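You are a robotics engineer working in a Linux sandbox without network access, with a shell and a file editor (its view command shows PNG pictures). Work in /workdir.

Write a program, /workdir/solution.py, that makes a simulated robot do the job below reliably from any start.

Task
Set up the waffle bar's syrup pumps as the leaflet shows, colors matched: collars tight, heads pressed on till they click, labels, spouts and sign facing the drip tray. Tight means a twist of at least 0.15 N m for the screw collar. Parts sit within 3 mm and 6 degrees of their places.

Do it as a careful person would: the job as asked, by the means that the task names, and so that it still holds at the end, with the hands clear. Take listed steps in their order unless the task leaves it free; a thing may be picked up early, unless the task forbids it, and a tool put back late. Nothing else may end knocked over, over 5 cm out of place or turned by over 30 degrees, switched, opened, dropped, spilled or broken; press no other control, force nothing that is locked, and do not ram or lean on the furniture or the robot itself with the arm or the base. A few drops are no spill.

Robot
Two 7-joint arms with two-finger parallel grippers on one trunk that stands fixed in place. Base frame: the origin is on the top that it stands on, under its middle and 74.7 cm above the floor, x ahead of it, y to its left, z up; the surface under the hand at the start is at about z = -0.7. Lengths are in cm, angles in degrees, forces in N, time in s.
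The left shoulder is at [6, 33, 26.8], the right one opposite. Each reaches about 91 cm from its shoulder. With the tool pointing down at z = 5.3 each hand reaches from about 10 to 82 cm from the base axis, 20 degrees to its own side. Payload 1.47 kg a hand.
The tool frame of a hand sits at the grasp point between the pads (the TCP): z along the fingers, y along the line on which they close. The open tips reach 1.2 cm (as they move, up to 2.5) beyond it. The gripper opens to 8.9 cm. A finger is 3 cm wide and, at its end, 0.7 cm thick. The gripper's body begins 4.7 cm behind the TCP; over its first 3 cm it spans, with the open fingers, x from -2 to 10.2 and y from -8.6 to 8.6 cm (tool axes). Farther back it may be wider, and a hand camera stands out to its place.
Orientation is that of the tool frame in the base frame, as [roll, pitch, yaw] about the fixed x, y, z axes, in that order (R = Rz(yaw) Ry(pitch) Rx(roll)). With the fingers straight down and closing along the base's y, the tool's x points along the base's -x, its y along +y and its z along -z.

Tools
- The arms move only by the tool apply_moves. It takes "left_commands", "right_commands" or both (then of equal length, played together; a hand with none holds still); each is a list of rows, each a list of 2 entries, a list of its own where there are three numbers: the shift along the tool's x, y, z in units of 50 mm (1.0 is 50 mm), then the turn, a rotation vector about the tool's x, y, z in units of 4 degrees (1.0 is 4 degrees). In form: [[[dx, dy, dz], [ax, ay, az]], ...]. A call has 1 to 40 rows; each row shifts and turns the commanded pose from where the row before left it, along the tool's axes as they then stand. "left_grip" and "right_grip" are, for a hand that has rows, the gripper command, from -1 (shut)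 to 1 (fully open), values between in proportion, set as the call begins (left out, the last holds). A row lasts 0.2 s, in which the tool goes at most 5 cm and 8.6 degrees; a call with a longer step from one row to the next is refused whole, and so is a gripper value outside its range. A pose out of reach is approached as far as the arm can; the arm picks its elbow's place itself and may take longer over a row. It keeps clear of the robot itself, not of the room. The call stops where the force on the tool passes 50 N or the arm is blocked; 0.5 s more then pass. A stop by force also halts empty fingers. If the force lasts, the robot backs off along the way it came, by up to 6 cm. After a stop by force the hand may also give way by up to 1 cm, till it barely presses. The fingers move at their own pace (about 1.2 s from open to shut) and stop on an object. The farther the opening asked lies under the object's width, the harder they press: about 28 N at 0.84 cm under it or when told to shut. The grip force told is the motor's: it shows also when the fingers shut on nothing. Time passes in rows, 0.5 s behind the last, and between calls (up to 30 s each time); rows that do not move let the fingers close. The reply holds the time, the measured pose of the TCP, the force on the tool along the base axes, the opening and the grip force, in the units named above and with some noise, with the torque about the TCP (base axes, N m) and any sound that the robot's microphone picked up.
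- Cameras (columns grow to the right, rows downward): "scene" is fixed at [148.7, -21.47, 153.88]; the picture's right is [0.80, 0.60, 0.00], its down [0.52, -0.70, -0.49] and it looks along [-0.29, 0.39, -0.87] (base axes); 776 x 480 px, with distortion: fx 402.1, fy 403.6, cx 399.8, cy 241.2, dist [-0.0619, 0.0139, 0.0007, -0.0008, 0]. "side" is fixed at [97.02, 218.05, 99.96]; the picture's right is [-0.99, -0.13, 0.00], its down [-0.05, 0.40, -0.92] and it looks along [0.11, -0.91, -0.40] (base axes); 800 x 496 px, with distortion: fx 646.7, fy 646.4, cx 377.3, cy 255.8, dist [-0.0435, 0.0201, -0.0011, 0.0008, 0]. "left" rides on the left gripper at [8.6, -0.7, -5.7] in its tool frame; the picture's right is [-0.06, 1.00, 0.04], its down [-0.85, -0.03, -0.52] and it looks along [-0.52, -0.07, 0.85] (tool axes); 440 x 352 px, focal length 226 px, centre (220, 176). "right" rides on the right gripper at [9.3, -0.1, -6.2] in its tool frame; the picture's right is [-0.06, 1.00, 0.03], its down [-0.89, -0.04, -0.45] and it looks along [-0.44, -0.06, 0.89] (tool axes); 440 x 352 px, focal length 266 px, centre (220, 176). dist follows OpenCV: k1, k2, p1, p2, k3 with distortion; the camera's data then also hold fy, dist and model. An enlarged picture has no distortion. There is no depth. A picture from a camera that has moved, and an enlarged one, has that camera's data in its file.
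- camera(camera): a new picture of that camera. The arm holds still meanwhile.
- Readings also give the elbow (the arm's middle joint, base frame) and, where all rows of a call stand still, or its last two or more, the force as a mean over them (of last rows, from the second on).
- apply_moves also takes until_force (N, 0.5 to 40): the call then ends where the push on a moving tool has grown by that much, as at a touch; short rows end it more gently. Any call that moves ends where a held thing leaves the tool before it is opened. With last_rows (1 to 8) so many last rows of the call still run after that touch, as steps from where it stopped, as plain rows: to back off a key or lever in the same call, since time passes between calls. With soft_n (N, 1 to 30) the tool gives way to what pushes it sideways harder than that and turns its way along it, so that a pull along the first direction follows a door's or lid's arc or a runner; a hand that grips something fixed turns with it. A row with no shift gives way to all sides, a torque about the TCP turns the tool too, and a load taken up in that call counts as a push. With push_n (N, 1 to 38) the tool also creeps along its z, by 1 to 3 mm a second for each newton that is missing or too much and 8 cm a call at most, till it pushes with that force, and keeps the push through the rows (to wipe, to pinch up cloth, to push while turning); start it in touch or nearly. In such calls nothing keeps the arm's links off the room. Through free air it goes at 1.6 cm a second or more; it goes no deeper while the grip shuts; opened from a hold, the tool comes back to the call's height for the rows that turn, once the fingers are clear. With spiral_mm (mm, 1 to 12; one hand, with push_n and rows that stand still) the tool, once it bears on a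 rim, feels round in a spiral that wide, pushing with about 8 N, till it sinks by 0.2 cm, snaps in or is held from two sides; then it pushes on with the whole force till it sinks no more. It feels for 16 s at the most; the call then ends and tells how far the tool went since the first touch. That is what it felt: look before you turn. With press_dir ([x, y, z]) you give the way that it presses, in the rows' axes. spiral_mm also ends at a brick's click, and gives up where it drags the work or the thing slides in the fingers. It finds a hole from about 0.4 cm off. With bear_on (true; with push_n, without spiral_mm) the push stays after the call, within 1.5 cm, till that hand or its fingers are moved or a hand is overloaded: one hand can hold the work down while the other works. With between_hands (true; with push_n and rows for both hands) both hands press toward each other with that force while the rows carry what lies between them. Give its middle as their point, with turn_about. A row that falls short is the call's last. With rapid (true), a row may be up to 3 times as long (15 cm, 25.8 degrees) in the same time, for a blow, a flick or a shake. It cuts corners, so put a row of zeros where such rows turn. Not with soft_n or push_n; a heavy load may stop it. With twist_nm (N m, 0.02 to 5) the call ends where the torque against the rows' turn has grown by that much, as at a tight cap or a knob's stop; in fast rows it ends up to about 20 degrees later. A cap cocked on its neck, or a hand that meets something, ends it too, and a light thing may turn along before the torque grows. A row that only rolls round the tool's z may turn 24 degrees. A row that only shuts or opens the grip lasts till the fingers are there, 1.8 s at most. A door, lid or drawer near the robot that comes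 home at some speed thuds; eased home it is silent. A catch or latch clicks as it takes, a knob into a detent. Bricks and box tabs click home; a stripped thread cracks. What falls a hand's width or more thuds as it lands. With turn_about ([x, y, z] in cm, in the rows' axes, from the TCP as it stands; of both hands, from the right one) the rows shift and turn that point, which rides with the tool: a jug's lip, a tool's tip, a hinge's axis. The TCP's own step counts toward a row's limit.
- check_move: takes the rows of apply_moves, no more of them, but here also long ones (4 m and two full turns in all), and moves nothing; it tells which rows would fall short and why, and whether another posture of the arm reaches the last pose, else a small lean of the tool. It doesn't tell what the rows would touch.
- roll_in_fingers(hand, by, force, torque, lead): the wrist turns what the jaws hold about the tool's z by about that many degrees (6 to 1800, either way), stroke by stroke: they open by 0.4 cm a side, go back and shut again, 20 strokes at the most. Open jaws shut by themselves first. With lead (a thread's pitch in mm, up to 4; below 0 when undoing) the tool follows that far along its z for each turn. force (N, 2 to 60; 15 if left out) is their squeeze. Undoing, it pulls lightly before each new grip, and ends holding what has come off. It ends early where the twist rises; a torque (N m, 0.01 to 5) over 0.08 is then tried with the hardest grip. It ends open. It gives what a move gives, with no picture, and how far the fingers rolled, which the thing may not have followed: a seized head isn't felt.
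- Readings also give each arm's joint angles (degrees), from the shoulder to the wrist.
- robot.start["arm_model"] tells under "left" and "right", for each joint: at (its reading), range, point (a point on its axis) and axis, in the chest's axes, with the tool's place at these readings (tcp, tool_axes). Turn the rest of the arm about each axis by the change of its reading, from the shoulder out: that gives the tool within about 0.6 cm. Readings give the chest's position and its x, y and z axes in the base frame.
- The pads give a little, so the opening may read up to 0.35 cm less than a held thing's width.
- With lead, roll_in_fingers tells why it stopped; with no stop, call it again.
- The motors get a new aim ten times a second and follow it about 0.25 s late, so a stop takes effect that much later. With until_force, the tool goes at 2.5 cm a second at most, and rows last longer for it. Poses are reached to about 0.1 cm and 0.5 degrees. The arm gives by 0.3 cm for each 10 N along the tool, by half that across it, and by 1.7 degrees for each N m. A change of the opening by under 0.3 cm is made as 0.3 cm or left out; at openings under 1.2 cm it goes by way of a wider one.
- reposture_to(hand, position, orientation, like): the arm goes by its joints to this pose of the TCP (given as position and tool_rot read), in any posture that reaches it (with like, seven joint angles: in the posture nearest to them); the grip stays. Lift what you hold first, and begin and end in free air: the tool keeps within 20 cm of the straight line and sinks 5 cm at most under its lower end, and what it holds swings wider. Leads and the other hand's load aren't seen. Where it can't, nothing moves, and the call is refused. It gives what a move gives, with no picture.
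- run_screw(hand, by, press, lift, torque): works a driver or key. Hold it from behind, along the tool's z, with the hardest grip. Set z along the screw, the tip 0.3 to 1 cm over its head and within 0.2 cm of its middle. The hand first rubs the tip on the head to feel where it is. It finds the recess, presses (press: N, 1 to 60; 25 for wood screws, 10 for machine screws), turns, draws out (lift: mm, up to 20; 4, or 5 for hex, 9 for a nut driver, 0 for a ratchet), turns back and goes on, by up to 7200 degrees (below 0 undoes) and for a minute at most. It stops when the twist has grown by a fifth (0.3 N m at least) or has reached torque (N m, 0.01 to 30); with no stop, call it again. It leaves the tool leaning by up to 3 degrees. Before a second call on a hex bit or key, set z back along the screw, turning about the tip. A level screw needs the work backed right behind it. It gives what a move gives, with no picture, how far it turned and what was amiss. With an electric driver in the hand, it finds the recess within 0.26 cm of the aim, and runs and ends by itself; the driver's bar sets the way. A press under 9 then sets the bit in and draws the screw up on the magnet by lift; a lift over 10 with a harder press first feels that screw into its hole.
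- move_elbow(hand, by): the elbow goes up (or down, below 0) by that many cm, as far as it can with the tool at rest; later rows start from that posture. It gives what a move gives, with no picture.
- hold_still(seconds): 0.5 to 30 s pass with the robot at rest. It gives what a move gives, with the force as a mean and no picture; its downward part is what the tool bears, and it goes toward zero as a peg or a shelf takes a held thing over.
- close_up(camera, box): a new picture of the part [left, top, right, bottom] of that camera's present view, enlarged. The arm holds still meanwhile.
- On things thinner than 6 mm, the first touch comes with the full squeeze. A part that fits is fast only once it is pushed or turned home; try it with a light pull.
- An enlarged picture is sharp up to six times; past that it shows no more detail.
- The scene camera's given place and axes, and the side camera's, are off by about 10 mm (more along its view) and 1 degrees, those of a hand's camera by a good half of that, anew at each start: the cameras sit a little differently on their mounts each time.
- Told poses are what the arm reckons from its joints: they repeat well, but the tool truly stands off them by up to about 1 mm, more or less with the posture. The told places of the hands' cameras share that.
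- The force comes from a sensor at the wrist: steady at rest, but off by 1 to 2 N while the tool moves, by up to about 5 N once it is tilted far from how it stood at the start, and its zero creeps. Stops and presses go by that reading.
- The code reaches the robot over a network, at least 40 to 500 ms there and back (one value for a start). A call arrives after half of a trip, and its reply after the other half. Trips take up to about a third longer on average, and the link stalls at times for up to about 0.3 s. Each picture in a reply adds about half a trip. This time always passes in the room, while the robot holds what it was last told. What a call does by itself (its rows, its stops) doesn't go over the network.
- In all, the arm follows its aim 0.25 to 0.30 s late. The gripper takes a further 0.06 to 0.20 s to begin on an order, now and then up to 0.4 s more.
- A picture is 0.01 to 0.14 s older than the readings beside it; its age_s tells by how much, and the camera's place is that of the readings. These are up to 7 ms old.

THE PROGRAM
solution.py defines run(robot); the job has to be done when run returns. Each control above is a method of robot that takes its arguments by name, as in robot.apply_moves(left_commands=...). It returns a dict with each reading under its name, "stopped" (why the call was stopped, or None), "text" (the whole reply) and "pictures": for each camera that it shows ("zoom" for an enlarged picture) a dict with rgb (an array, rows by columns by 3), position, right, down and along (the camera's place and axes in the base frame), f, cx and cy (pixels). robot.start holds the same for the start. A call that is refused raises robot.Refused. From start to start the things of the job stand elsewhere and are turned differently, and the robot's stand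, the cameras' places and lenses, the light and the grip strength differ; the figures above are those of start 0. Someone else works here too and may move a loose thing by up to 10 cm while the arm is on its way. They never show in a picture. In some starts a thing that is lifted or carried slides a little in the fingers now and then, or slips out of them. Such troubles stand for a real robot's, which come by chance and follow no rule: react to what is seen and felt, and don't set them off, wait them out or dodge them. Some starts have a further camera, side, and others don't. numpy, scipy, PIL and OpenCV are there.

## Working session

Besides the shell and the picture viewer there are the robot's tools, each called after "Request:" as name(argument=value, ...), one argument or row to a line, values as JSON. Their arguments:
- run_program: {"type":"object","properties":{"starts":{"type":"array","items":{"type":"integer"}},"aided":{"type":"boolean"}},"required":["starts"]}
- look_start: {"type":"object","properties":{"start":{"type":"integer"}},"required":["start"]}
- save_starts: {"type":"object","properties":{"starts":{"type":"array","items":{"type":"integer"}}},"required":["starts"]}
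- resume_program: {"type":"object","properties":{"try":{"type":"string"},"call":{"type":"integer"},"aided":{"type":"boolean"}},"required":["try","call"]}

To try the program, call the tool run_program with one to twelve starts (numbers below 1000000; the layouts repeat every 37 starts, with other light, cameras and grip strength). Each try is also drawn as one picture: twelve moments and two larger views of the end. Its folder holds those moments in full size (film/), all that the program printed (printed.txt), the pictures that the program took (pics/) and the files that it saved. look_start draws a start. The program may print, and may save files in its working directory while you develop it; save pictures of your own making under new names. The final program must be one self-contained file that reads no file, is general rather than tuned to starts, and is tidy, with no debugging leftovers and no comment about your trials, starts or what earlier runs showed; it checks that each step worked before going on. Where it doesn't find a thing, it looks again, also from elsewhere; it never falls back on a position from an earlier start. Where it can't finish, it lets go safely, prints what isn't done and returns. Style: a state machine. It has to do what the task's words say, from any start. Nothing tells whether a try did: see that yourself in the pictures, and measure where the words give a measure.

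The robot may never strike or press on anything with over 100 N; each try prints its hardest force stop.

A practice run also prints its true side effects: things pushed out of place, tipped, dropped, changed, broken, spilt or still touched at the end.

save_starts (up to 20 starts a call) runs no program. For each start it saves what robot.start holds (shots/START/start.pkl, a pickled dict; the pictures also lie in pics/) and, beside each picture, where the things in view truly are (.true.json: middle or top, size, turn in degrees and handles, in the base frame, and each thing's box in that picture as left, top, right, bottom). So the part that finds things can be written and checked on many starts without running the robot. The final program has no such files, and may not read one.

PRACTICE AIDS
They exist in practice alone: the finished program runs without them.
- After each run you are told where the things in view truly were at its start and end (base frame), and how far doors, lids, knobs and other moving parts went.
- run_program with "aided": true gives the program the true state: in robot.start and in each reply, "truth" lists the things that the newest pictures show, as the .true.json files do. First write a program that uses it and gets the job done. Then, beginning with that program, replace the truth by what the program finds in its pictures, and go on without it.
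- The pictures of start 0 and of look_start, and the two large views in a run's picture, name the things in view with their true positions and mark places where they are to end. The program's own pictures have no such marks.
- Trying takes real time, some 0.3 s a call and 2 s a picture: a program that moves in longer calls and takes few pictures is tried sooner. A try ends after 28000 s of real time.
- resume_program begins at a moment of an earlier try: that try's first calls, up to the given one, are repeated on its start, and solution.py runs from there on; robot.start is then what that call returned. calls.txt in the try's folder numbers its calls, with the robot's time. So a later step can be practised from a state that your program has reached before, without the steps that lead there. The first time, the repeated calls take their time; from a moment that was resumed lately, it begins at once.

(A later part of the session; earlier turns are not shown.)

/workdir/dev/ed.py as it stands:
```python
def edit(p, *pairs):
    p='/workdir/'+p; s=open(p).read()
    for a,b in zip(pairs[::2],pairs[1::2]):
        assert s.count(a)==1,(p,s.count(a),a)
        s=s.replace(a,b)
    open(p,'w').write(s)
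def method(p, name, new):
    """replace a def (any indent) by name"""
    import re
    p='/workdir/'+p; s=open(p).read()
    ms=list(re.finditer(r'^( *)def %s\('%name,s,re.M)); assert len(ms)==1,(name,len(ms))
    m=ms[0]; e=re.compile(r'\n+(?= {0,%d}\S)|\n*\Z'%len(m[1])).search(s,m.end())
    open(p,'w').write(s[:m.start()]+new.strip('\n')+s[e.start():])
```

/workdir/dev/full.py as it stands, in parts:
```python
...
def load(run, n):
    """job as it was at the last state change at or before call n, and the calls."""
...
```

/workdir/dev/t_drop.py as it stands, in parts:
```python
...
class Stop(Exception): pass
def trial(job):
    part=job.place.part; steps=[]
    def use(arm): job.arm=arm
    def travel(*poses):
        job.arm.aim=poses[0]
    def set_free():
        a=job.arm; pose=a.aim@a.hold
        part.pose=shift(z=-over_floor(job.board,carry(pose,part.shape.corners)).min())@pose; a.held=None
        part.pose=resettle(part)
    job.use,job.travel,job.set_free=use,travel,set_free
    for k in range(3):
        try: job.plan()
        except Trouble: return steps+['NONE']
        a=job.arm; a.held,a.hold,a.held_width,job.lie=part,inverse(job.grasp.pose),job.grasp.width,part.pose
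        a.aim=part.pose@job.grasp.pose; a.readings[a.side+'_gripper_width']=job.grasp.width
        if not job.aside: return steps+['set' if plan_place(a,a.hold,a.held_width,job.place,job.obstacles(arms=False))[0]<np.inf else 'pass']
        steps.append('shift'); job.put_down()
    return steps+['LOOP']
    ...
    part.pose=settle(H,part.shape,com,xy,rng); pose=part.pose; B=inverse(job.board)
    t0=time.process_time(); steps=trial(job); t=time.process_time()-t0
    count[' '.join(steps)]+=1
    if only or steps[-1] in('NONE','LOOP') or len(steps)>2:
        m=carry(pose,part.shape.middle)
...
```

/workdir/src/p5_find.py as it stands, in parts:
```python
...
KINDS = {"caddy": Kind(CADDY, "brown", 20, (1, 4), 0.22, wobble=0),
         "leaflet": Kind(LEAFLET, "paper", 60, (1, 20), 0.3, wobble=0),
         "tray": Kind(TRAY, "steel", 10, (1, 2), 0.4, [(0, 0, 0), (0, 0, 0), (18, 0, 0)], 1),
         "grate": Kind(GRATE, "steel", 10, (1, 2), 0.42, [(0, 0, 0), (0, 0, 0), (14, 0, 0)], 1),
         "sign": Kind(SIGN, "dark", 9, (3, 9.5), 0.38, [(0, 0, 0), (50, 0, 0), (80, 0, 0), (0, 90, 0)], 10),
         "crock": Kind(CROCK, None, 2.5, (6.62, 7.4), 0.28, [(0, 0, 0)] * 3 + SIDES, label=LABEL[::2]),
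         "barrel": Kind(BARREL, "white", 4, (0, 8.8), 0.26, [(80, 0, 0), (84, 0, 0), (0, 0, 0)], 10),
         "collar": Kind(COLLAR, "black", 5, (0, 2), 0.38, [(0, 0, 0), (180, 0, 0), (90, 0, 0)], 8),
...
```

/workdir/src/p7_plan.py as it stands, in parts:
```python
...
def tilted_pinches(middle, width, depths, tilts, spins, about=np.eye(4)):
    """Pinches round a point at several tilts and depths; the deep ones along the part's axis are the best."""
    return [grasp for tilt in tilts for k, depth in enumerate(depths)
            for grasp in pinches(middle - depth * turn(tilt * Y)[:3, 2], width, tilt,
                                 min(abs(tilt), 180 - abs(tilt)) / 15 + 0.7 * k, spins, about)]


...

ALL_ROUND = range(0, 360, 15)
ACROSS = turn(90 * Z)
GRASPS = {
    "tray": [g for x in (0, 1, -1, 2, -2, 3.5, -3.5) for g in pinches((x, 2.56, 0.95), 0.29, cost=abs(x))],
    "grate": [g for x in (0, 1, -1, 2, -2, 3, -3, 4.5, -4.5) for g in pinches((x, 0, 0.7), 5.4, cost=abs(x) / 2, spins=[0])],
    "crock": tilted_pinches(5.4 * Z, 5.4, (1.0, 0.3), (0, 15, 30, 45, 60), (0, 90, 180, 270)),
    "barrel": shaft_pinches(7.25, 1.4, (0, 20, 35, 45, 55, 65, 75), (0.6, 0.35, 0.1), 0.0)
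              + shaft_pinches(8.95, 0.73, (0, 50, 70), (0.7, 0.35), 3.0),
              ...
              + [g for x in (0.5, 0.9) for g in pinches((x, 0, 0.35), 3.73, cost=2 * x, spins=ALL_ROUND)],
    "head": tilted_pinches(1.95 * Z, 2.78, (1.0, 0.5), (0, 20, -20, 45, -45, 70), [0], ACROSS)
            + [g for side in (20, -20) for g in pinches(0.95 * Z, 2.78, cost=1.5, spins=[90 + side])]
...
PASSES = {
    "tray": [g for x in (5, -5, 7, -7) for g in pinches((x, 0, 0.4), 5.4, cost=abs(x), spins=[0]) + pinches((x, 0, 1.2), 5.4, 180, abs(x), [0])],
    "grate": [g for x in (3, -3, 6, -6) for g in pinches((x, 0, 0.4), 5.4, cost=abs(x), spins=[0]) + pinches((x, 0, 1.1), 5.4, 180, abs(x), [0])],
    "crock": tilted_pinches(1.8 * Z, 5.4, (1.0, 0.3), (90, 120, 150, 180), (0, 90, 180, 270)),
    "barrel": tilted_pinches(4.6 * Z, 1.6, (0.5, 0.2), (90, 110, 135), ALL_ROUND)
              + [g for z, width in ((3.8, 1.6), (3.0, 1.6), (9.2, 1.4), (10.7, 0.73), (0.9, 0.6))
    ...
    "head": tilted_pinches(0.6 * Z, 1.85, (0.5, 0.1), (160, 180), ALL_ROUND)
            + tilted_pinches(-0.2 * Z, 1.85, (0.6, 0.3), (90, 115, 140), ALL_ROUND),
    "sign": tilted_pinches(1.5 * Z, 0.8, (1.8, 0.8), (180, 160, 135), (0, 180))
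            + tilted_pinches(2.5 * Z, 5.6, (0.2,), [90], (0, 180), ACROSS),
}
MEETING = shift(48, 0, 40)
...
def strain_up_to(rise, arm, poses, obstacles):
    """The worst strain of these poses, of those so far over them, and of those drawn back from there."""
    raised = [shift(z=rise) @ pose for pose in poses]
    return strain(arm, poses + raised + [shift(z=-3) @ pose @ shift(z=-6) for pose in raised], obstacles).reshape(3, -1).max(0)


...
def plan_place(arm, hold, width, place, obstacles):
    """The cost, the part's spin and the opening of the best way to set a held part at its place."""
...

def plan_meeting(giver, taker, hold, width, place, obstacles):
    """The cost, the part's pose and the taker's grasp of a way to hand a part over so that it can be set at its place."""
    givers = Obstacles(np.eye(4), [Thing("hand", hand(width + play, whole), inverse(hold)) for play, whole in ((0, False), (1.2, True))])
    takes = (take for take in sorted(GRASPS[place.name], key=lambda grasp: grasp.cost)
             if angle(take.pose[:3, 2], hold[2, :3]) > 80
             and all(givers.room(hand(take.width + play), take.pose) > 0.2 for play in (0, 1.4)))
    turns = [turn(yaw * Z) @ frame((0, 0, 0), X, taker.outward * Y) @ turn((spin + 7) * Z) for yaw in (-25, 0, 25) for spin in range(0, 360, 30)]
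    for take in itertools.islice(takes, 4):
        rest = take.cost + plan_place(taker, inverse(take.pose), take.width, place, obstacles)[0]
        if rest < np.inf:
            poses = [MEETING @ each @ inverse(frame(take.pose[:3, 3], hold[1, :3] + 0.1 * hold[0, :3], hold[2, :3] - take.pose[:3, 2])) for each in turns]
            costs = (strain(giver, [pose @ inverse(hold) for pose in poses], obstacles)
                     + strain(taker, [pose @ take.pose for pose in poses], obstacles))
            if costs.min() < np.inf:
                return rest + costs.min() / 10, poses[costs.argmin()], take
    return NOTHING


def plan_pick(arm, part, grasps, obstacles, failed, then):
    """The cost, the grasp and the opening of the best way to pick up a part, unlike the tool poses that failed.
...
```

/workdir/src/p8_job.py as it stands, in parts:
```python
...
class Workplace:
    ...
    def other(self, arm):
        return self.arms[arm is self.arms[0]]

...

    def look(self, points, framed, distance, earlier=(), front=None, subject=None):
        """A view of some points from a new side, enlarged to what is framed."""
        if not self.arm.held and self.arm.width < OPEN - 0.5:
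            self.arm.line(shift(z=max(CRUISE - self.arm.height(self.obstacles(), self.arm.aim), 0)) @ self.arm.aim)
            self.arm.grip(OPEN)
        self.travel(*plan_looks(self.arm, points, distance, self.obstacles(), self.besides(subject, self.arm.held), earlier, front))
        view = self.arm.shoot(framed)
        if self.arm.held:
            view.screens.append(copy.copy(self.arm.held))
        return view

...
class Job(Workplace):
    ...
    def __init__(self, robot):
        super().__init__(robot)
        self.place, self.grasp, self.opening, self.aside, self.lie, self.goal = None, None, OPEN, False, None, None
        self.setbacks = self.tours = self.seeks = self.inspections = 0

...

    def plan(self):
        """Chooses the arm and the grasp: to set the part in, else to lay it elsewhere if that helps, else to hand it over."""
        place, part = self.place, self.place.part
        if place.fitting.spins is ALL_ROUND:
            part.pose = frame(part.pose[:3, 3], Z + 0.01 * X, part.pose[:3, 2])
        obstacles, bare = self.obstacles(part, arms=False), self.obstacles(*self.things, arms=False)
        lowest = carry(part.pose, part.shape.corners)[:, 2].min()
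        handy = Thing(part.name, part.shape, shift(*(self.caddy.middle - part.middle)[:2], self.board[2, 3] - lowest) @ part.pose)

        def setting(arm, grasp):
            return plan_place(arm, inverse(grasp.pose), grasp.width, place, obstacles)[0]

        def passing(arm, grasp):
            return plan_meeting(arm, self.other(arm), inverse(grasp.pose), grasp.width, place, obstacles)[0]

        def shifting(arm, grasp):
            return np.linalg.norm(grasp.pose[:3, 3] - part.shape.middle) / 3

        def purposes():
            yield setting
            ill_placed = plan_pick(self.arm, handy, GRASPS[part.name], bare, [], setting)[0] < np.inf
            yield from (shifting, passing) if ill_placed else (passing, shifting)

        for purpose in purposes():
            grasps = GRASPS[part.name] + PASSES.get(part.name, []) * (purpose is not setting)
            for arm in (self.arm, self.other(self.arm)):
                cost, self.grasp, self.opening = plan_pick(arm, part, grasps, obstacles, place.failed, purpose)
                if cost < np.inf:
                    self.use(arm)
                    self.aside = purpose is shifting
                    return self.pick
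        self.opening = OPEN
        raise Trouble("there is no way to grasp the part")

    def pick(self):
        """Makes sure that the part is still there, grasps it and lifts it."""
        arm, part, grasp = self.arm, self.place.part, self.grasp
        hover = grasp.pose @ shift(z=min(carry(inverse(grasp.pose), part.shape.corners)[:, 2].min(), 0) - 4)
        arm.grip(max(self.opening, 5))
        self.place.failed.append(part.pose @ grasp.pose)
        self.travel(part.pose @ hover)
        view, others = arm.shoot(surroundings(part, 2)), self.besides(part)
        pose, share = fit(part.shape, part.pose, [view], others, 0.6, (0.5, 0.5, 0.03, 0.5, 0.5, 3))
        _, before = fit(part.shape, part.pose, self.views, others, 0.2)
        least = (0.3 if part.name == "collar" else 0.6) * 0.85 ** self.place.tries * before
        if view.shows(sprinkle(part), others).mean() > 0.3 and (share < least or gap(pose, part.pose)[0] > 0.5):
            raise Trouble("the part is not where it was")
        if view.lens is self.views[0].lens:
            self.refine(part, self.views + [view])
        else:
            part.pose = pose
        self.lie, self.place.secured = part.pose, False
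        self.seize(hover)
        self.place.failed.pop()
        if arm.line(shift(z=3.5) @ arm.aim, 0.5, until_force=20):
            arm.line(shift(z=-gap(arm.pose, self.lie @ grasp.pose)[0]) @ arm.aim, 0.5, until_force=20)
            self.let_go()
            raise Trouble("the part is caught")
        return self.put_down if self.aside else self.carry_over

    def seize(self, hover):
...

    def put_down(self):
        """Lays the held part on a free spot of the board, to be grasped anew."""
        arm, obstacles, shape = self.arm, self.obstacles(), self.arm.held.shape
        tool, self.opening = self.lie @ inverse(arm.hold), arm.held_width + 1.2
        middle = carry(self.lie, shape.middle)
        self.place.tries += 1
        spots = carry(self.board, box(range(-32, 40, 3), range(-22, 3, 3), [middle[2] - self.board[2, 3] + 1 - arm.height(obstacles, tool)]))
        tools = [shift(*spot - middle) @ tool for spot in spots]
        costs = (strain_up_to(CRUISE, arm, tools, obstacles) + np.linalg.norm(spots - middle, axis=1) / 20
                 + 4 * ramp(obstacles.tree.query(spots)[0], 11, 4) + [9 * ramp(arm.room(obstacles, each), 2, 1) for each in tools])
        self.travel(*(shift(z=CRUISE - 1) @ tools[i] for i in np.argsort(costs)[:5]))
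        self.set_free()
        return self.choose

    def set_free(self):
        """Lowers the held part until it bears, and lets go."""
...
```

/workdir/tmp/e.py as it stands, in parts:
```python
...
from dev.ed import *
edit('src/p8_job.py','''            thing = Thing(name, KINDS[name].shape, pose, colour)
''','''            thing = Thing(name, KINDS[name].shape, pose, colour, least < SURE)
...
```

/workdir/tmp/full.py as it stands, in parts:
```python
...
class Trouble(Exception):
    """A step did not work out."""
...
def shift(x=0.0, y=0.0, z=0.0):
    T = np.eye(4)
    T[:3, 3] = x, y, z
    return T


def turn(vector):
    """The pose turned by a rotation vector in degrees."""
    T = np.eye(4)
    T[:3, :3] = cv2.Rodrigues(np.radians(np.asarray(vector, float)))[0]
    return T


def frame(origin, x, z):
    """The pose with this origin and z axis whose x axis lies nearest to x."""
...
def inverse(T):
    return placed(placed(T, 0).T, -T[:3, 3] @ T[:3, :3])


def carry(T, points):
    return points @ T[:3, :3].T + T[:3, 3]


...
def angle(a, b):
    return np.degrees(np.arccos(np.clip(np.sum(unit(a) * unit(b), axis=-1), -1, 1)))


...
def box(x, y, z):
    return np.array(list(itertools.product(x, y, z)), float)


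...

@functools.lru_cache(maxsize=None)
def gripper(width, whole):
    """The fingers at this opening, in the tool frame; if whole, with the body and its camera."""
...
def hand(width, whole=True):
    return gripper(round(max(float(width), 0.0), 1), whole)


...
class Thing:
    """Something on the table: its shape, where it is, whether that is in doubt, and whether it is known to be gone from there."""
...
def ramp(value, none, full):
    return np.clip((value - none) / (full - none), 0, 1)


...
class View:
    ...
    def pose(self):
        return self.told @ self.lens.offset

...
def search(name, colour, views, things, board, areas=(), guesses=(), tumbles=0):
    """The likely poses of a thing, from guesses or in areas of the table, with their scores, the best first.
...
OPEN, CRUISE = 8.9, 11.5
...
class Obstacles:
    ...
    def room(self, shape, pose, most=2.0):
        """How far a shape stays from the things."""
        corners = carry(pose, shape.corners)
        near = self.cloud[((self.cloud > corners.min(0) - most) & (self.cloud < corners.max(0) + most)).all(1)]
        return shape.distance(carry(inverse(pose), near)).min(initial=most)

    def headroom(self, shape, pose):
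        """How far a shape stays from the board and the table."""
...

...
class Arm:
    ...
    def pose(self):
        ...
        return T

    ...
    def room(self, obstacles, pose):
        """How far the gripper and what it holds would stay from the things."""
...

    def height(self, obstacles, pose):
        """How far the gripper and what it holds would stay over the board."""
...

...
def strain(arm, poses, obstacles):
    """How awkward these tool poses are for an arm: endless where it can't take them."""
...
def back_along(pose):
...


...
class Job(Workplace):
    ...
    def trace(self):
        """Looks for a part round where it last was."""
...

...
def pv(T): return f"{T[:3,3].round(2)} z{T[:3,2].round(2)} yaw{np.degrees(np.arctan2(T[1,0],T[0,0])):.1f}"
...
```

```bash
cd /workdir && cat > tmp/e1.py <<'E'
from dev.ed import *
edit('src/p7_plan.py',
'''    "head": tilted_pinches(1.95 * Z, 2.78, (1.0, 0.5), (0, 20, -20, 45, -45, 70), [0], ACROSS)''',
'''    "head": tilted_pinches(1.95 * Z, 2.78, (1.0, 0.5, 0.2), (0, 20, -20, 45, -45, 70), [0], ACROSS)''',
'''    "crock": tilted_pinches(1.8 * Z, 5.4, (1.0, 0.3), (90, 120, 150, 180), (0, 90, 180, 270)),''',
'''    "crock": [g for z, width in ((1.8, 5.4), (3.6, 5.4), (5.4, 5.4), (9.2, 2.8))
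              for g in tilted_pinches(z * Z, width, (1.0, 0.3), range(0, 181, 15), SQUARE)],''',
'''(0, 15, 30, 45, 60), (0, 90, 180, 270)),''','''(0, 15, 30, 45, 60), SQUARE),''',
'''ALL_ROUND = range(0, 360, 15)
''','''ALL_ROUND, SQUARE = range(0, 360, 15), range(0, 360, 90)
''',
'''            + tilted_pinches(-0.2 * Z, 1.85, (0.6, 0.3), (90, 115, 140), ALL_ROUND),''',
'''            + tilted_pinches(-0.2 * Z, 1.85, (0.6, 0.3), (90, 115, 140), ALL_ROUND)
            + tilted_pinches(-0.6 * Z, 1.85, (0.4, 0.15), (74, 82), ALL_ROUND)
            + tilted_pinches(1.22 * Y, 2.45, (0.7, 0.3), ALL_ROUND, [0], turn(90 * X))
            + tilted_pinches(np.array([0, 3.1, 1.96]), 0.66, [0.6], [0], [180], ACROSS @ turn(-90 * Z))[:0],''',
'''             if angle(take.pose[:3, 2], hold[2, :3]) > 80''','''             if angle(take.pose[:3, 2], hold[2, :3]) > 72''',
'''def plan_meeting(''','''def plan_lie(arm, grasp, lies, obstacles):
    """The cost and the pose of the best way to lay a held part down; each of the lies is a cost and a pose."""
    tools = [lie @ grasp.pose for _, lie in lies]
    costs = strain_up_to(CRUISE, arm, tools, obstacles) + [cost for cost, _ in lies]
    costs[[obstacles.headroom(hand(grasp.width + 1.2), tool) < 0 for tool in tools]] = np.inf
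    return costs.min(), lies[costs.argmin()][1]


def plan_meeting(''')
edit('src/p7_plan.py','''
            + tilted_pinches(np.array([0, 3.1, 1.96]), 0.66, [0.6], [0], [180], ACROSS @ turn(-90 * Z))[:0],''',',')
method('src/p8_job.py','plan','''
    def plan(self):
        """Chooses the arm and the grasp: to set the part in, else to lay it down handier, else to hand it over, else to shift it."""
        place, part = self.place, self.place.part
        if place.fitting.spins is ALL_ROUND:
            part.pose = frame(part.pose[:3, 3], Z + 0.01 * X, part.pose[:3, 2])
        obstacles = self.obstacles(part, arms=False)

        def setting(arm, grasp):
            return plan_place(arm, inverse(grasp.pose), grasp.width, place, obstacles)[0]

        def passing(arm, grasp):
            return plan_meeting(arm, self.other(arm), inverse(grasp.pose), grasp.width, place, obstacles)[0]

        def laying(arm, grasp):
            return plan_lie(arm, grasp, lies, obstacles)[0] + np.linalg.norm(grasp.pose[:3, 3] - part.shape.middle) / 3

        def purposes():
            if len(place.failed) < 3:
                yield setting, None
            ways = [(plan_pick(self.arm, Thing(part.name, part.shape, lie), GRASPS[part.name], obstacles, [], setting)[0], lie)
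                    for lie in self.open_lies(part, obstacles)]
            yield from ((laying, ways), (passing, None), (laying, [(0, lie) for _, lie in ways]), (setting, None))

        for purpose, lies in purposes():
            grasps = GRASPS[part.name] + PASSES[part.name] * (purpose is not setting)
            for arm in (self.arm, self.other(self.arm)):
                cost, self.grasp, self.opening = plan_pick(arm, part, grasps, obstacles, place.failed, purpose)
                if cost < np.inf:
                    self.use(arm)
                    self.aside = plan_lie(arm, self.grasp, lies, obstacles)[1] if lies else None
                    return self.pick
        self.opening = OPEN
        raise Trouble("there is no way to grasp the part")
''')
method('src/p8_job.py','put_down','''
    def put_down(self):
        """Lays the held part on a free spot of the board, to be grasped anew."""
        arm, obstacles = self.arm, self.obstacles()
        tool, self.opening = self.lie @ inverse(arm.hold), arm.held_width + 1.2
        middle = carry(self.lie, arm.held.shape.middle)
        self.place.tries += 1
        self.place.failed.clear()
        spots, costs = self.open_spots(middle, obstacles)
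        tools = [shift(*(spot - middle)[:2], 1 - arm.height(obstacles, tool)) @ tool for spot in spots]
        costs += strain_up_to(CRUISE, arm, tools, obstacles) + [9 * ramp(arm.room(obstacles, each), 2, 1) for each in tools]
        self.travel(*(shift(z=CRUISE - 1) @ tools[i] for i in np.argsort(costs)[:5]))
        self.set_free()
        return self.choose
''')
edit('src/p8_job.py',
'''    def look(self, points, framed''','''    def open_spots(self, near, obstacles):
        """Spots on the board, and how cramped and how far from a point each is."""
        spots = carry(self.board, box(range(-32, 40, 3), range(-22, 3, 3), [0]))
        return spots, np.linalg.norm(spots - near, axis=1) / 20 + 4 * ramp(obstacles.tree.query(spots + 2 * Z)[0], 11, 4)

    def open_lies(self, part, obstacles):
        """Poses for a part on an open spot near the caddy: turned all ways, at its usual rest and tilted as it is."""
        spots, costs = self.open_spots(self.caddy.middle, obstacles)
        usual = turn(KINDS[part.name].rests[0].as_rotvec(degrees=True))
        for rest, yaw in itertools.product((usual, part.pose), range(0, 360, 45)):
            lie = turn(yaw * Z) @ rest
            under = (*carry(lie, part.shape.middle)[:2], carry(lie, part.shape.corners)[:, 2].min())
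            yield shift(*spots[costs.argmin()] - under) @ lie

    def look(self, points, framed''',
'''None, None, OPEN, False, None, None''','''None, None, OPEN, None, None, None''',
'''        return self.put_down if self.aside else self.carry_over
''','''        if self.aside is None:
            return self.carry_over
        self.lie = self.aside
        return self.put_down
''')
edit('src/p5_find.py','[(80, 0, 0), (84, 0, 0), (0, 0, 0)]','[(0, -80, 0), (0, -84, 0), (0, 0, 0)]')
edit('dev/t_drop.py',"if not job.aside: return","if job.aside is None: return","steps.append('shift'); job.put_down()","steps.append('right' if angle(job.aside[2,:3],part.pose[2,:3])>30 else 'shift'); job.lie=job.aside; job.put_down()")
E
python tmp/e1.py 2>&1 || PYTHONPATH=. python tmp/e1.py; export OMP_NUM_THREADS=1; (time python -m dev.t_drop crock 60 > tmp/d_crock.txt 2>&1 &  time python -m dev.t_drop head 60 > tmp/d_head.txt 2>&1; wait) 2>&1 | grep real; cat tmp/d_crock.txt tmp/d_head.txt
```

```text
real	3m42.583s
real	5m19.728s
2 030_start318 116 ['NONE'] at [ 25. -39.   2.] board [-36.4  17.1   1.9] up [-1. -0. -0.] ['crock'] 6s
crock {'shift set': 13, 'set': 25, 'NONE': 1, 'right set': 17, 'pass': 4}
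7 030_start321 652 ['NONE'] at [44. 17.  5.] board [15.8 -2.2  4.5] up [0.93 0.08 0.36] ['caddy', 'grate', 'crock'] 28s
12 030_start310 472 ['NONE'] at [41. 38.  1.] board [33.9  4.5  0.6] up [-0.89  0.33  0.31] ['holders', 'head'] 2s
13 030_start319 580 ['NONE'] at [46. 21.  1.] board [21.6 -5.6  0.9] up [0.93 0.18 0.31] ['caddy'] 2s
33 030_start319 520 ['NONE'] at [47. -3.  6.] board [-2.4 -5.5  5.6] up [-0.56 -0.64  0.52] ['caddy', 'grate', 'tray', 'crock', 'crock'] 63s
47 029_start261 770 ['NONE'] at [41. 23.  5.] board [15.8 -1.7  4.6] up [ 0.65 -0.06  0.76] ['caddy', 'grate', 'tray', 'crock'] 35s
53 030_start316 440 ['NONE'] at [37. 22.  3.] board [21.9 -1.4  2.4] up [-0.76 -0.57  0.31] ['caddy', 'holders'] 2s
57 029_start260 591 ['NONE'] at [72. -2. -0.] board [  6.9 -32.1   0.1] up [0.93 0.18 0.31] [] 2s
59 030_start316 499 ['NONE'] at [34. 35.  2.] board [34.6  1.1  1.2] up [ 0. -0.  1.] ['holders'] 6s
head {'pass': 37, 'set': 7, 'NONE': 8, 'shift pass': 4}
```

```bash
cd /workdir && cat > tmp/e1.py <<'E'
from dev.ed import *
edit('src/p7_plan.py','''            + tilted_pinches(1.22 * Y, 2.45, (0.7, 0.3), ALL_ROUND, [0], turn(90 * X)),''',
'''            + tilted_pinches(1.22 * Y, 2.45, (0.7, 0.3, -0.1), ALL_ROUND, [0], turn(90 * X))
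            + tilted_pinches(1.96 * Z - 3.6 * X, 0.66, (0.7, 0.25), (0, 30, 150, 180), [0], ACROSS),''')
E
PYTHONPATH=. python tmp/e1.py; export OMP_NUM_THREADS=1; ( (python -m dev.t_drop head 0 0 12 13 53 57 59; python -m dev.t_drop collar 50) > tmp/d_a.txt 2>&1 &  (timeout 560 python -m dev.t_drop barrel 50) > tmp/d_b.txt 2>&1; wait); cat tmp/d_a.txt tmp/d_b.txt
```

```text
Still running in the background as job /tmp/bash_jobs.1000/d39038bb1589 (pid 10300).
```

```bash
cd /workdir && export OMP_NUM_THREADS=1; ( (python -m dev.t_drop sign 40) > tmp/d_a.txt 2>&1 &  (python -m dev.t_drop tray 30; python -m dev.t_drop grate 30) > tmp/d_b.txt 2>&1; wait); cat tmp/d_a.txt tmp/d_b.txt
```

```text
7 030_start321 719 ['NONE'] at [37.  4.  5.] board [3.8 5.8 4.7] up [-0.84 -0.13  0.53] ['caddy', 'crock', 'crock'] 6s
13 030_start319 638 ['NONE'] at [41. 14.  5.] board [14.7 -0.4  4.2] up [ 0. -1. -0.] ['caddy', 'grate', 'tray', 'crock'] 4s
15 030_start321 719 ['NONE'] at [ 37. -15.   3.] board [-15.    6.8   2.1] up [-0.72  0.68  0.12] ['caddy', 'crock'] 5s
18 030_start319 638 ['NONE'] at [ 34. -10.   1.] board [-9.8  7.8  0.1] up [-0.16  0.99 -0.01] ['caddy', 'leaflet'] 3s
19 030_start310 655 ['NONE'] at [ 39. -12.   3.] board [-16.2   3.7   2.3] up [-0.01 -0.92 -0.39] ['caddy', 'crock'] 2s
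22 030_start316 609 ['NONE'] at [ 32. -33.   1.] board [-32.5   8.1   0.2] up [ 0.02  0.99 -0.1 ] ['holders', 'leaflet'] 2s
23 029_start259 643 ['NONE'] at [ 36. -18.   1.] board [-21.4   8.    0.8] up [0.13 0.99 0.  ] ['leaflet'] 3s
26 030_start318 620 ['NONE'] at [ 46. -28.   1.] board [-25.3  -4.3   0.4] up [-0.  1.  0.] ['holders'] 2s
27 029_start259 643 ['NONE'] at [ 47. -37.  -0.] board [-41.3  -1.9  -0.4] up [-0. -1. -0.] [] 2s
28 030_start311 640 ['NONE'] at [34.  1.  1.] board [6.9 8.1 0. ] up [ 0.16 -0.99 -0.  ] ['caddy', 'leaflet'] 3s
29 030_start321 719 ['NONE'] at [35. -6.  1.] board [-5.8  7.9  0.1] up [ 0.16  0.99 -0.  ] ['caddy', 'leaflet', 'crock'] 4s
33 030_start319 638 ['NONE'] at [43.  5.  9.] board [ 5.4 -1.5  8.6] up [-0.03  0.33 -0.95] ['caddy', 'grate', 'tray', 'head', 'crock', 'crock', 'collar', 'barrel'] 6s
sign {'pass': 6, 'right set': 10, 'set': 6, 'NONE': 12, 'shift set': 1}
1 029_start278 79 ['NONE'] at [54. -9.  3.] board [-14.4 -12.9   2.7] up [-0.  1. -0.] ['grate', 'crock', 'crock'] 2s
5 030_start312 49 ['NONE'] at [ 56. -14.   4.] board [ -4.3 -15.2   3.6] up [ 0.07 -0.97 -0.22] ['caddy', 'grate'] 2s
11 029_start262 49 ['NONE'] at [ 61. -32.   3.] board [-24.8 -24.9   2.7] up [ 0. -1. -0.] [] 2s
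24 029_start268 49 ['NONE'] at [ 53. -30.   3.] board [-24.3 -15.4   2.7] up [-0. -1.  0.] ['caddy'] 2s
28 030_start311 49 ['NONE'] at [ 52. -10.   6.] board [-4.9 -9.4  5.4] up [-0.11 -0.99  0.02] ['caddy', 'grate'] 2s
tray {'pass': 16, 'NONE': 5, 'set': 9}
grate {'pass': 15, 'set': 15}
```

```bash
cd /workdir && sleep 30; cat /tmp/bash_jobs.1000/d39038bb1589/stdout; ps aux | grep t_drop | head
```

```text
agent    10348  0.0  0.0   4320  2644 ?        S    16:20   0:00 grep t_drop
```

```bash
cd /workdir && export OMP_NUM_THREADS=1; (timeout 500 python -m dev.t_drop barrel 30 > tmp/d_c.txt 2>&1); cat tmp/d_c.txt; tail -c 2500 tmp/d_a.txt | strings | tail -12
```

```text
barrel {'set': 24, 'shift set': 2, 'pass': 1}bash: strings: command not found
```

```bash
cd /workdir && ps aux | grep t_drop | head -3; tr -d '\000' < tmp/d_a.txt | cut -c1-200 | head -30
```

```text
agent    10501  0.0  0.0   4320  2676 ?        S    16:24   0:00 grep t_drop
7 030_start321 719 ['NONE'] at [37.  4.  5.] board [3.8 5.8 4.7] up [-0.84 -0.13  0.53] ['caddy', 'crock', 'crock'] 6s
13 030_start319 638 ['NONE'] at [41. 14.  5.] board [14.7 -0.4  4.2] up [ 0. -1. -0.] ['caddy', 'grate', 'tray', 'crock'] 4s
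15 030_start321 719 ['NONE'] at [ 37. -15.   3.] board [-15.    6.8   2.1] up [-0.72  0.68  0.12] ['caddy', 'crock'] 5s
18 030_start319 638 ['NONE'] at [ 34. -10.   1.] board [-9.8  7.8  0.1] up [-0.16  0.99 -0.01] ['caddy', 'leaflet'] 3s
19 030_start310 655 ['NONE'] at [ 39. -12.   3.] board [-16.2   3.7   2.3] up [-0.01 -0.92 -0.39] ['caddy', 'crock'] 2s
22 030_start316 609 ['NONE'] at [ 32. -33.   1.] board [-32.5   8.1   0.2] up [ 0.02  0.99 -0.1 ] ['holders', 'leaflet'] 2s
23 029_start259 643 ['NONE'] at [ 36. -18.   1.] board [-21.4   8.    0.8] up [0.13 0.99 0.  ] ['leaflet'] 3s
26 030_start318 620 ['NONE'] at [ 46. -28.   1.] board [-25.3  -4.3   0.4] up [-0.  1.  0.] ['holders'] 2s
27 029_start259 643 ['NONE'] at [ 47. -37.  -0.] board [-41.3  -1.9  -0.4] up [-0. -1. -0.] [] 2s
28 030_start311 640 ['NONE'] at [34.  1.  1.] board [6.9 8.1 0. ] up [ 0.16 -0.99 -0.  ] ['caddy', 'leaflet'] 3s
29 030_start321 719 ['NONE'] at [35. -6.  1.] board [-5.8  7.9  0.1] up [ 0.16  0.99 -0.  ] ['caddy', 'leaflet', 'crock'] 4s
33 030_start319 638 ['NONE'] at [43.  5.  9.] board [ 5.4 -1.5  8.6] up [-0.03  0.33 -0.95] ['caddy', 'grate', 'tray', 'head', 'crock', 'crock', 'collar', 'barrel'] 6s
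sign {'pass': 6, 'right set': 10, 'set': 6, 'NONE': 12, 'shift set': 1}
```

```bash
cd /workdir && pkill -f t_drop; cat > tmp/e1.py <<'E'
from dev.ed import *
edit('src/p8_job.py','''        def setting(arm, grasp):''','''        @functools.lru_cache(maxsize=None)
        def setting(arm, grasp):''')
edit('src/p7_plan.py','''            + tilted_pinches(2.5 * Z, 5.6, (0.2,), [90], (0, 180), ACROSS),''',
'''            + [g for z in (0.5, 2.5, 5, 7.5, 9.5) for g in tilted_pinches(z * Z, 5.6, (0.2, -0.1), (80, 90, 100), (0, 180), ACROSS)],''')
edit('dev/t_drop.py',"or len(steps)>2:","or len(steps)>2 or t>25:")
E
PYTHONPATH=. python tmp/e1.py; export OMP_NUM_THREADS=1; ( (timeout 500 python -m dev.t_drop collar 20) > tmp/d_a.txt 2>&1 &  (python -m dev.t_drop head 0 0 12 13 53 57 59;  python -m dev.t_drop sign 0 0 13 15 18 19 22 23 26 27) > tmp/d_b.txt 2>&1; wait); cat tmp/d_a.txt tmp/d_b.txt
```

```text
7 030_start321 443 ['NONE'] at [42.  5.  6.] board [4.6 0.5 5.6] up [-0.07 -0.99  0.09] ['caddy', 'crock', 'barrel', 'crock'] 67s
11 029_start262 354 ['NONE'] at [37. 29.  3.] board [34.7  1.5  1.9] up [0.61 0.79 0.  ] ['holders'] 21s
13 030_start319 426 ['NONE'] at [46. 17.  2.] board [17.2 -5.5  1.9] up [ 0.99 -0.13  0.  ] ['caddy'] 23s
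15 030_start321 443 ['pass'] at [48. 20.  1.] board [18.6 -6.1  0.8] up [ 0. -0. -1.] ['caddy'] 26s
collar {'set': 8, 'pass': 6, 'NONE': 3}
12 030_start310 472 ['NONE'] at [41. 38.  1.] board [33.9  4.5  0.6] up [-0.89  0.33  0.31] ['holders', 'head'] 2s
13 030_start319 580 ['NONE'] at [46. 21.  1.] board [21.6 -5.6  0.9] up [0.93 0.18 0.31] ['caddy'] 3s
53 030_start316 440 ['NONE'] at [37. 22.  3.] board [21.9 -1.4  2.4] up [-0.76 -0.57  0.31] ['caddy', 'holders'] 2s
57 029_start260 591 ['NONE'] at [72. -2. -0.] board [  6.9 -32.1   0.1] up [0.93 0.18 0.31] [] 1s
59 030_start316 499 ['NONE'] at [34. 35.  2.] board [34.6  1.1  1.2] up [ 0. -0.  1.] ['holders'] 5s
head {'NONE': 5}
13 030_start319 638 ['pass'] at [41. 14.  5.] board [14.7 -0.4  4.2] up [ 0. -1. -0.] ['caddy', 'grate', 'tray', 'crock'] 12s
15 030_start321 719 ['NONE'] at [ 37. -15.   3.] board [-15.    6.8   2.1] up [-0.72  0.68  0.12] ['caddy', 'crock'] 5s
18 030_start319 638 ['NONE'] at [ 34. -10.   1.] board [-9.8  7.8  0.1] up [-0.16  0.99 -0.01] ['caddy', 'leaflet'] 7s
19 030_start310 655 ['right', 'set'] at [ 39. -12.   3.] board [-16.2   3.7   2.3] up [-0.01 -0.92 -0.39] ['caddy', 'crock'] 4s
22 030_start316 609 ['NONE'] at [ 32. -33.   1.] board [-32.5   8.1   0.2] up [ 0.02  0.99 -0.1 ] ['holders', 'leaflet'] 3s
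23 029_start259 643 ['pass'] at [ 36. -18.   1.] board [-21.4   8.    0.8] up [0.13 0.99 0.  ] ['leaflet'] 4s
26 030_start318 620 ['right', 'set'] at [ 46. -28.   1.] board [-25.3  -4.3   0.4] up [-0.  1.  0.] ['holders'] 3s
27 029_start259 643 ['NONE'] at [ 47. -37.  -0.] board [-41.3  -1.9  -0.4] up [-0. -1. -0.] [] 1s
sign {'pass': 2, 'NONE': 4, 'right set': 2}
```

```bash
cd /workdir && cat > tmp/e1.py <<'E'
from dev.ed import *
edit('dev/t_drop.py',"    t0=time.process_time();","""    if only:
        O=job.obstacles(part,arms=False); print('pose',pv(B@part.pose))
        G_=GRASPS[name]+PASSES[name]; a=[g for g in G_ if angle((part.pose@g.pose)[:3,2],-Z)<66]; b=[g for g in a if O.headroom(hand(g.width),part.pose@g.pose)>.15]
        print(len(G_),len(a),len(b))
        if b:
            T=[part.pose@g.pose for g in b]; c=np.array([strain_up_to(CRUISE,arm,T,O) for arm in job.arms]).T; c0=np.array([strain(arm,T,O) for arm in job.arms]).T
            R=np.array([[O.headroom(hand(g.width+.7),t)-.1,O.room(hand(g.width),t),O.room(hand(g.width+.7),t),min(O.room(hand(g.width+.7),s@t) for s in back_along(t)+[shift(z=2),shift(z=5)])] for g,t in zip(b,T)])
            for i in np.argsort(-R.min(1))[:5]: print('   ',R[i].round(2),c[i].round(1),c0[i].round(1),b[i].width,pv(T[i]))
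        if os.environ.get('WHY'): continue
    t0=time.process_time();""")
E
PYTHONPATH=. python tmp/e1.py; export OMP_NUM_THREADS=1 WHY=1; python -m dev.t_drop collar 0 0 13; python -m dev.t_drop head 0 0 57 13;  python -m dev.t_drop sign 0 0 27 22
```

```text
pose [17.03 -4.76  1.86] z[ 0.21 -0.98  0.  ] yaw-167.7
960 160 52
    [0.33 0.08 0.15 0.15] [inf  2.] [inf  2.] 3.73 [47.91 17.1   3.8 ] z[-0.71 -0.08 -0.7 ] yaw-159.0
    [ 0.08  0.02 -0.02 -0.02] [2.5 0.4] [2.5 0.4] 3.73 [47.28 16.37  4.16] z[-0.42  0.27 -0.87] yaw21.5
    [ 0.33 -0.07 -0.04 -0.04] [inf inf] [inf inf] 3.73 [47.81 17.48  3.8 ] z[-0.67 -0.26 -0.7 ] yaw-173.9
    [ 0.15  0.08 -0.1  -0.1 ] [inf  2.] [inf  2.] 3.73 [47.73 17.08  3.63] z[-0.71 -0.08 -0.7 ] yaw-159.0
    [ 0.59 -0.11 -0.02 -0.02] [1.9 1.7] [1.9 1.7] 3.73 [46.6  16.11  4.37] z[-0.09  0.37 -0.92] yaw13.5
collar {}
pose [  9.23 -32.39   0.05] z[-0.42  0.85  0.31] yaw-95.9
884 190 14
    [0.44 2.   2.   2.  ] [inf inf] [inf inf] 2.45 [72.38  0.53  2.67] z[-0.26 -0.17 -0.95] yaw-68.3
    [0.44 2.   2.   2.  ] [inf inf] [inf inf] 2.45 [72.38  0.53  2.67] z[-0.26 -0.17 -0.95] yaw111.7
    [0.28 2.   2.   2.  ] [inf inf] [inf inf] 2.45 [72.59 -0.08  2.63] z[-0.35  0.07 -0.93] yaw-73.0
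    [0.28 2.   2.   2.  ] [inf inf] [inf inf] 2.45 [72.59 -0.08  2.63] z[-0.35  0.07 -0.93] yaw107.0
    [0.25 2.   2.   2.  ] [inf inf] [inf inf] 1.85 [73.36  0.87  1.99] z[-0.01 -0.07 -1.  ] yaw21.5
pose [19.44 -4.61  0.86] z[ 0.15 -0.94  0.31] yaw66.9
884 190 14
    [ 0.01 -0.29 -0.32 -0.32] [2.5 inf] [2.4 inf] 1.85 [44.72 19.44  3.34] z[ 0.06 -0.18 -0.98] yaw-172.4
    [ 0.01 -0.29 -0.32 -0.32] [2.5 0.1] [2.4 0.1] 1.85 [44.72 19.44  3.34] z[ 0.06 -0.18 -0.98] yaw7.6
    [ 0.25 -0.34 -0.33 -0.33] [1.4 0.2] [1.4 0. ] 1.85 [44.81 18.88  3.37] z[ 0.02  0.07 -1.  ] yaw-168.3
    [ 0.25 -0.34 -0.33 -0.33] [1.3 0. ] [1.3 0. ] 1.85 [44.81 18.88  3.37] z[ 0.02  0.07 -1.  ] yaw11.7
    [ 0.06 -0.34 -0.34 -0.34] [0.9 0.3] [0.9 0.3] 1.85 [44.5  18.82  3.34] z[ 0.16  0.1  -0.98] yaw11.2
head {}
pose [-41.78   3.09  -0.39] z[ 0.09 -1.   -0.  ] yaw-174.8
192 72 0
pose [-30.49   3.49   0.65] z[-0.4   0.91 -0.1 ] yaw-156.7
192 72 47
    [ 0.35 -0.33 -0.33 -0.33] [1.4 1.8] [1.4 1.8] 5.6 [ 34.51 -31.37   3.06] z[-0.06 -0.06 -1.  ] yaw27.7
    [ 0.35 -0.33 -0.33 -0.33] [2.9 1.9] [2.9 1.9] 5.6 [ 34.51 -31.37   3.06] z[-0.06 -0.06 -1.  ] yaw-152.3
    [ 0.5  -0.33 -0.33 -0.33] [inf 2.4] [inf 2.2] 5.6 [ 34.17 -31.54   3.06] z[ 0.1   0.02 -0.99] yaw27.9
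    [ 0.5  -0.33 -0.33 -0.33] [inf 2.4] [inf 2.2] 5.6 [ 34.17 -31.54   3.06] z[ 0.1   0.02 -0.99] yaw-152.1
    [ 0.37 -0.33 -0.33 -0.33] [inf inf] [inf inf] 5.6 [ 35.6  -30.79   3.19] z[ 0.25  0.1  -0.96] yaw28.2
sign {}
```

```bash
cd /workdir && grep -h "refine head" runs/0[23][06789]_*/trace.txt | grep -o "tilt [0-9.]*/[0-9]*" | cut -d/ -f2 | sort -n | uniq -c | tr '\n' ';'; echo; grep -h "refine collar" runs/0[23][06789]_*/trace.txt | grep -o "tilt [0-9.]*/[0-9]*" | cut -d/ -f2 | sort -n | uniq -c | tr '\n' ';'; echo; grep "head red\|red pump's head" runs/030_start317/trace.txt | head -8 | cut -c1-200
```

```text
    345 0;    127 1;      1 2;      2 16;     18 75;      2 90;     10 180;
    476 0;      6 13;      4 15;      2 16;      2 17;      4 23;      1 132;      9 180;
  34  search head red [1.15, 0.53, 0.34, 0.34] [67.37 31.78  0.29] z[-0.09 -0.01  1.  ] yaw16.2 ERR[0.02 0.05 0.17] tilt 4.9/0 yaw 16.0 3.3s
 559 == locate [red pump's head] left 2255s
 565  search head red [0.99, 0.62, 0.15, 0.15] [61.24 29.71  1.32] z[ 0.87 -0.43  0.24] yaw13.5 ERR[-0.05 -0.03  0.15] tilt 76.2/75 yaw 11.0 1.0s
 571  search head red [0.89, 0.14] [61.22 29.69  1.32] z[ 0.89 -0.42  0.2 ] yaw17.6 ERR[-0.04 -0.04  0.11] tilt 78.7/75 yaw 11.0 0.9s
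 571 == plan [red pump's head] left 2284s
 571 == pick [red pump's head] left 2285s
 581 == put_down [red pump's head] left 2306s
 587 == choose [red pump's head] left 2338s
```

```bash
cd /workdir && cat > dev/moved.py <<'E'
"""python -m dev.moved GLOB: things that moved while not being worked on"""
import pickle,glob,sys,re,numpy as np
for run in sorted(glob.glob('runs/'+sys.argv[1])):
    L=open(run+'/trace.txt').read().split('\n'); st=[(int(l.split()[0]),l) for l in L if ' == ' in l]
    last={}; f=open(run+'/calls.pkl','rb')
    while True:
        try: n,name,kw,r=pickle.load(f)
        except Exception: break
        if not isinstance(r,dict) or name!='close_up': continue
        for t in r.get('truth') or []:
            k=t['name']; c=np.array(t['centre'])
            if k in last and np.linalg.norm(c-last[k][1])>.5:
                a=last[k][0]; S=[l for m,l in st if m<=a][-1:]+[l for m,l in st if a<m<n]
                if not any(k.split()[-1] in l for l in S):
                    print(run[5:],k,a,n,last[k][1],last[k][2],'->',c,t['tilt'],sorted({re.search(r'\[(.*)\]',l)[1] for l in S})[:3])
            last[k]=(n,c,t['tilt'])
E
python -m dev.moved '030_*' | cut -c1-220 | head -40
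```

```text
030_start307 pump barrel 3 3 [32.5 45.7  0.4] 81 -> [51.5 46.2  1. ] 74 ['None']
030_start307 pump barrel 3 3 [51.5 46.2  1. ] 74 -> [50.9 37.   1.2] 81 ['None']
030_start307 screw collar 3 3 [43.5 24.9  1. ] 0 -> [60.8 41.7  1. ] 0 ['None']
030_start307 screw collar 3 3 [60.8 41.7  1. ] 0 -> [59.7 48.   0.2] 0 ['None']
030_start307 pump barrel 3 5 [50.9 37.   1.2] 81 -> [32.5 45.7  0.4] 81 ['None']
030_start307 pump barrel 5 5 [32.5 45.7  0.4] 81 -> [51.5 46.2  1. ] 74 ['None']
030_start307 pump barrel 5 5 [51.5 46.2  1. ] 74 -> [50.9 37.   1.2] 81 ['None']
030_start307 screw collar 3 5 [59.7 48.   0.2] 0 -> [43.5 24.9  1. ] 0 ['None']
030_start307 screw collar 5 5 [43.5 24.9  1. ] 0 -> [60.8 41.7  1. ] 0 ['None']
030_start307 screw collar 5 5 [60.8 41.7  1. ] 0 -> [59.7 48.   0.2] 0 ['None']
030_start307 pump barrel 5 7 [50.9 37.   1.2] 81 -> [32.5 45.7  0.4] 81 ['None']
030_start307 pump barrel 7 7 [32.5 45.7  0.4] 81 -> [51.5 46.2  1. ] 74 ['None']
030_start307 pump barrel 7 7 [51.5 46.2  1. ] 74 -> [50.9 37.   1.2] 81 ['None']
030_start307 screw collar 5 7 [59.7 48.   0.2] 0 -> [43.5 24.9  1. ] 0 ['None']
030_start307 screw collar 7 7 [43.5 24.9  1. ] 0 -> [60.8 41.7  1. ] 0 ['None']
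030_start307 screw collar 7 7 [60.8 41.7  1. ] 0 -> [59.7 48.   0.2] 0 ['None']
030_start307 pump barrel 7 9 [50.9 37.   1.2] 81 -> [32.5 45.7  0.4] 81 ['None']
030_start307 pump barrel 9 9 [32.5 45.7  0.4] 81 -> [51.5 46.2  1. ] 74 ['None']
030_start307 pump barrel 9 9 [51.5 46.2  1. ] 74 -> [50.9 37.   1.2] 81 ['None']
030_start307 screw collar 7 9 [59.7 48.   0.2] 0 -> [43.5 24.9  1. ] 0 ['None']
030_start307 screw collar 9 9 [43.5 24.9  1. ] 0 -> [60.8 41.7  1. ] 0 ['None']
030_start307 screw collar 9 9 [60.8 41.7  1. ] 0 -> [59.7 48.   0.2] 0 ['None']
030_start307 pump barrel 9 11 [50.9 37.   1.2] 81 -> [32.5 45.7  0.4] 81 ['None']
030_start307 pump barrel 11 11 [32.5 45.7  0.4] 81 -> [51.5 46.2  1. ] 74 ['None']
030_start307 pump barrel 11 11 [51.5 46.2  1. ] 74 -> [50.9 37.   1.2] 81 ['None']
030_start307 screw collar 9 11 [59.7 48.   0.2] 0 -> [43.5 24.9  1. ] 0 ['None']
030_start307 screw collar 11 11 [43.5 24.9  1. ] 0 -> [60.8 41.7  1. ] 0 ['None']
030_start307 screw collar 11 11 [60.8 41.7  1. ] 0 -> [59.7 48.   0.2] 0 ['None']
030_start307 pump barrel 11 13 [50.9 37.   1.2] 81 -> [32.5 45.7  0.4] 81 ['None']
030_start307 pump barrel 13 13 [32.5 45.7  0.4] 81 -> [51.5 46.2  1. ] 74 ['None']
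030_start307 pump barrel 13 13 [51.5 46.2  1. ] 74 -> [50.9 37.   1.2] 81 ['None']
030_start307 screw collar 11 13 [59.7 48.   0.2] 0 -> [43.5 24.9  1. ] 0 ['None']
030_start307 screw collar 13 13 [43.5 24.9  1. ] 0 -> [60.8 41.7  1. ] 0 ['None']
030_start307 screw collar 13 13 [60.8 41.7  1. ] 0 -> [59.7 48.   0.2] 0 ['None']
030_start307 pump barrel 13 15 [50.9 37.   1.2] 81 -> [32.5 45.7  0.4] 81 ['None']
030_start307 pump barrel 15 15 [32.5 45.7  0.4] 81 -> [51.5 46.2  1. ] 74 ['None']
030_start307 pump barrel 15 15 [51.5 46.2  1. ] 74 -> [50.9 37.   1.2] 81 ['None']
030_start307 screw collar 13 15 [59.7 48.   0.2] 0 -> [43.5 24.9  1. ] 0 ['None']
030_start307 screw collar 15 15 [43.5 24.9  1. ] 0 -> [60.8 41.7  1. ] 0 ['None']
030_start307 screw collar 15 15 [60.8 41.7  1. ] 0 -> [59.7 48.   0.2] 0 ['None']Traceback (most recent call last):
  File "<frozen runpy>", line 203, in _run_module_as_main
  File "<frozen runpy>", line 88, in _run_code
  File "/workdir/dev/moved.py", line 15, in <module>
    print(run[5:],k,a,n,last[k][1],last[k][2],'->',c,t['tilt'],sorted({re.search(r'\[(.*)\]',l)[1] for l in S})[:3])
    ~~~~~^^^^^^^^^^^^^^^^^^^^^^^^^^^^^^^^^^^^^^^^^^^^^^^^^^^^^^^^^^^^^^^^^^^^^^^^^^^^^^^^^^^^^^^^^^^^^^^^^^^^^^^^^^^
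BrokenPipeError: [Errno 32] Broken pipe
```

```bash
cd /workdir && cat > dev/moved.py <<'E'
"""python -m dev.moved GLOB: things seen at a new place while their sort was not being worked on"""
import pickle,glob,sys,re,numpy as np
for run in sorted(glob.glob('runs/'+sys.argv[1])):
    L=open(run+'/trace.txt').read().split('\n'); st=[(int(l.split()[0]),l) for l in L if ' == ' in l]
    first=[m for m,l in st if 'choose' in l][0]
    seen={}; f=open(run+'/calls.pkl','rb')
    while True:
        try: n,name,kw,r=pickle.load(f)
        except Exception: break
        if not isinstance(r,dict) or name!='close_up': continue
        for t in r.get('truth') or []:
            k=t['name'].split()[-1]; c=np.array(t['centre']); S=seen.setdefault(k,[])
            hit=[s for s in S if np.linalg.norm(c-s[0])<.5]
            if hit: hit[0][1]=n; continue
            begun=[m for m,l in st if k+']' in l][:1]
            if n>first and not (begun and begun[0]+8<n) and k in 'head collar barrel crock sign grate'.split():
                print(run[5:],t['name'],n,c,t['tilt'],[l for m,l in st if m<n][-1][5:45])
            S.append([c,n])
E
python -m dev.moved '030_*' | cut -c1-220 | head -20
```

```text
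030_start314 waffle bar sign 231 [ 44.1 -31.4   6.1] 12 == trace [red pump's crock] right 877s
030_start317 red pump head 289 [60.1 28.1  1.4] 0 == pick [red pump's barrel] left 1029s
030_start317 red pump head 372 [61.6 27.4  1.1] 75 == locate [blue pump's collar] left 1382
030_start323 screw collar 311 [36.  39.6  2.2] 31 == pick [red pump's barrel] left 1087s
```

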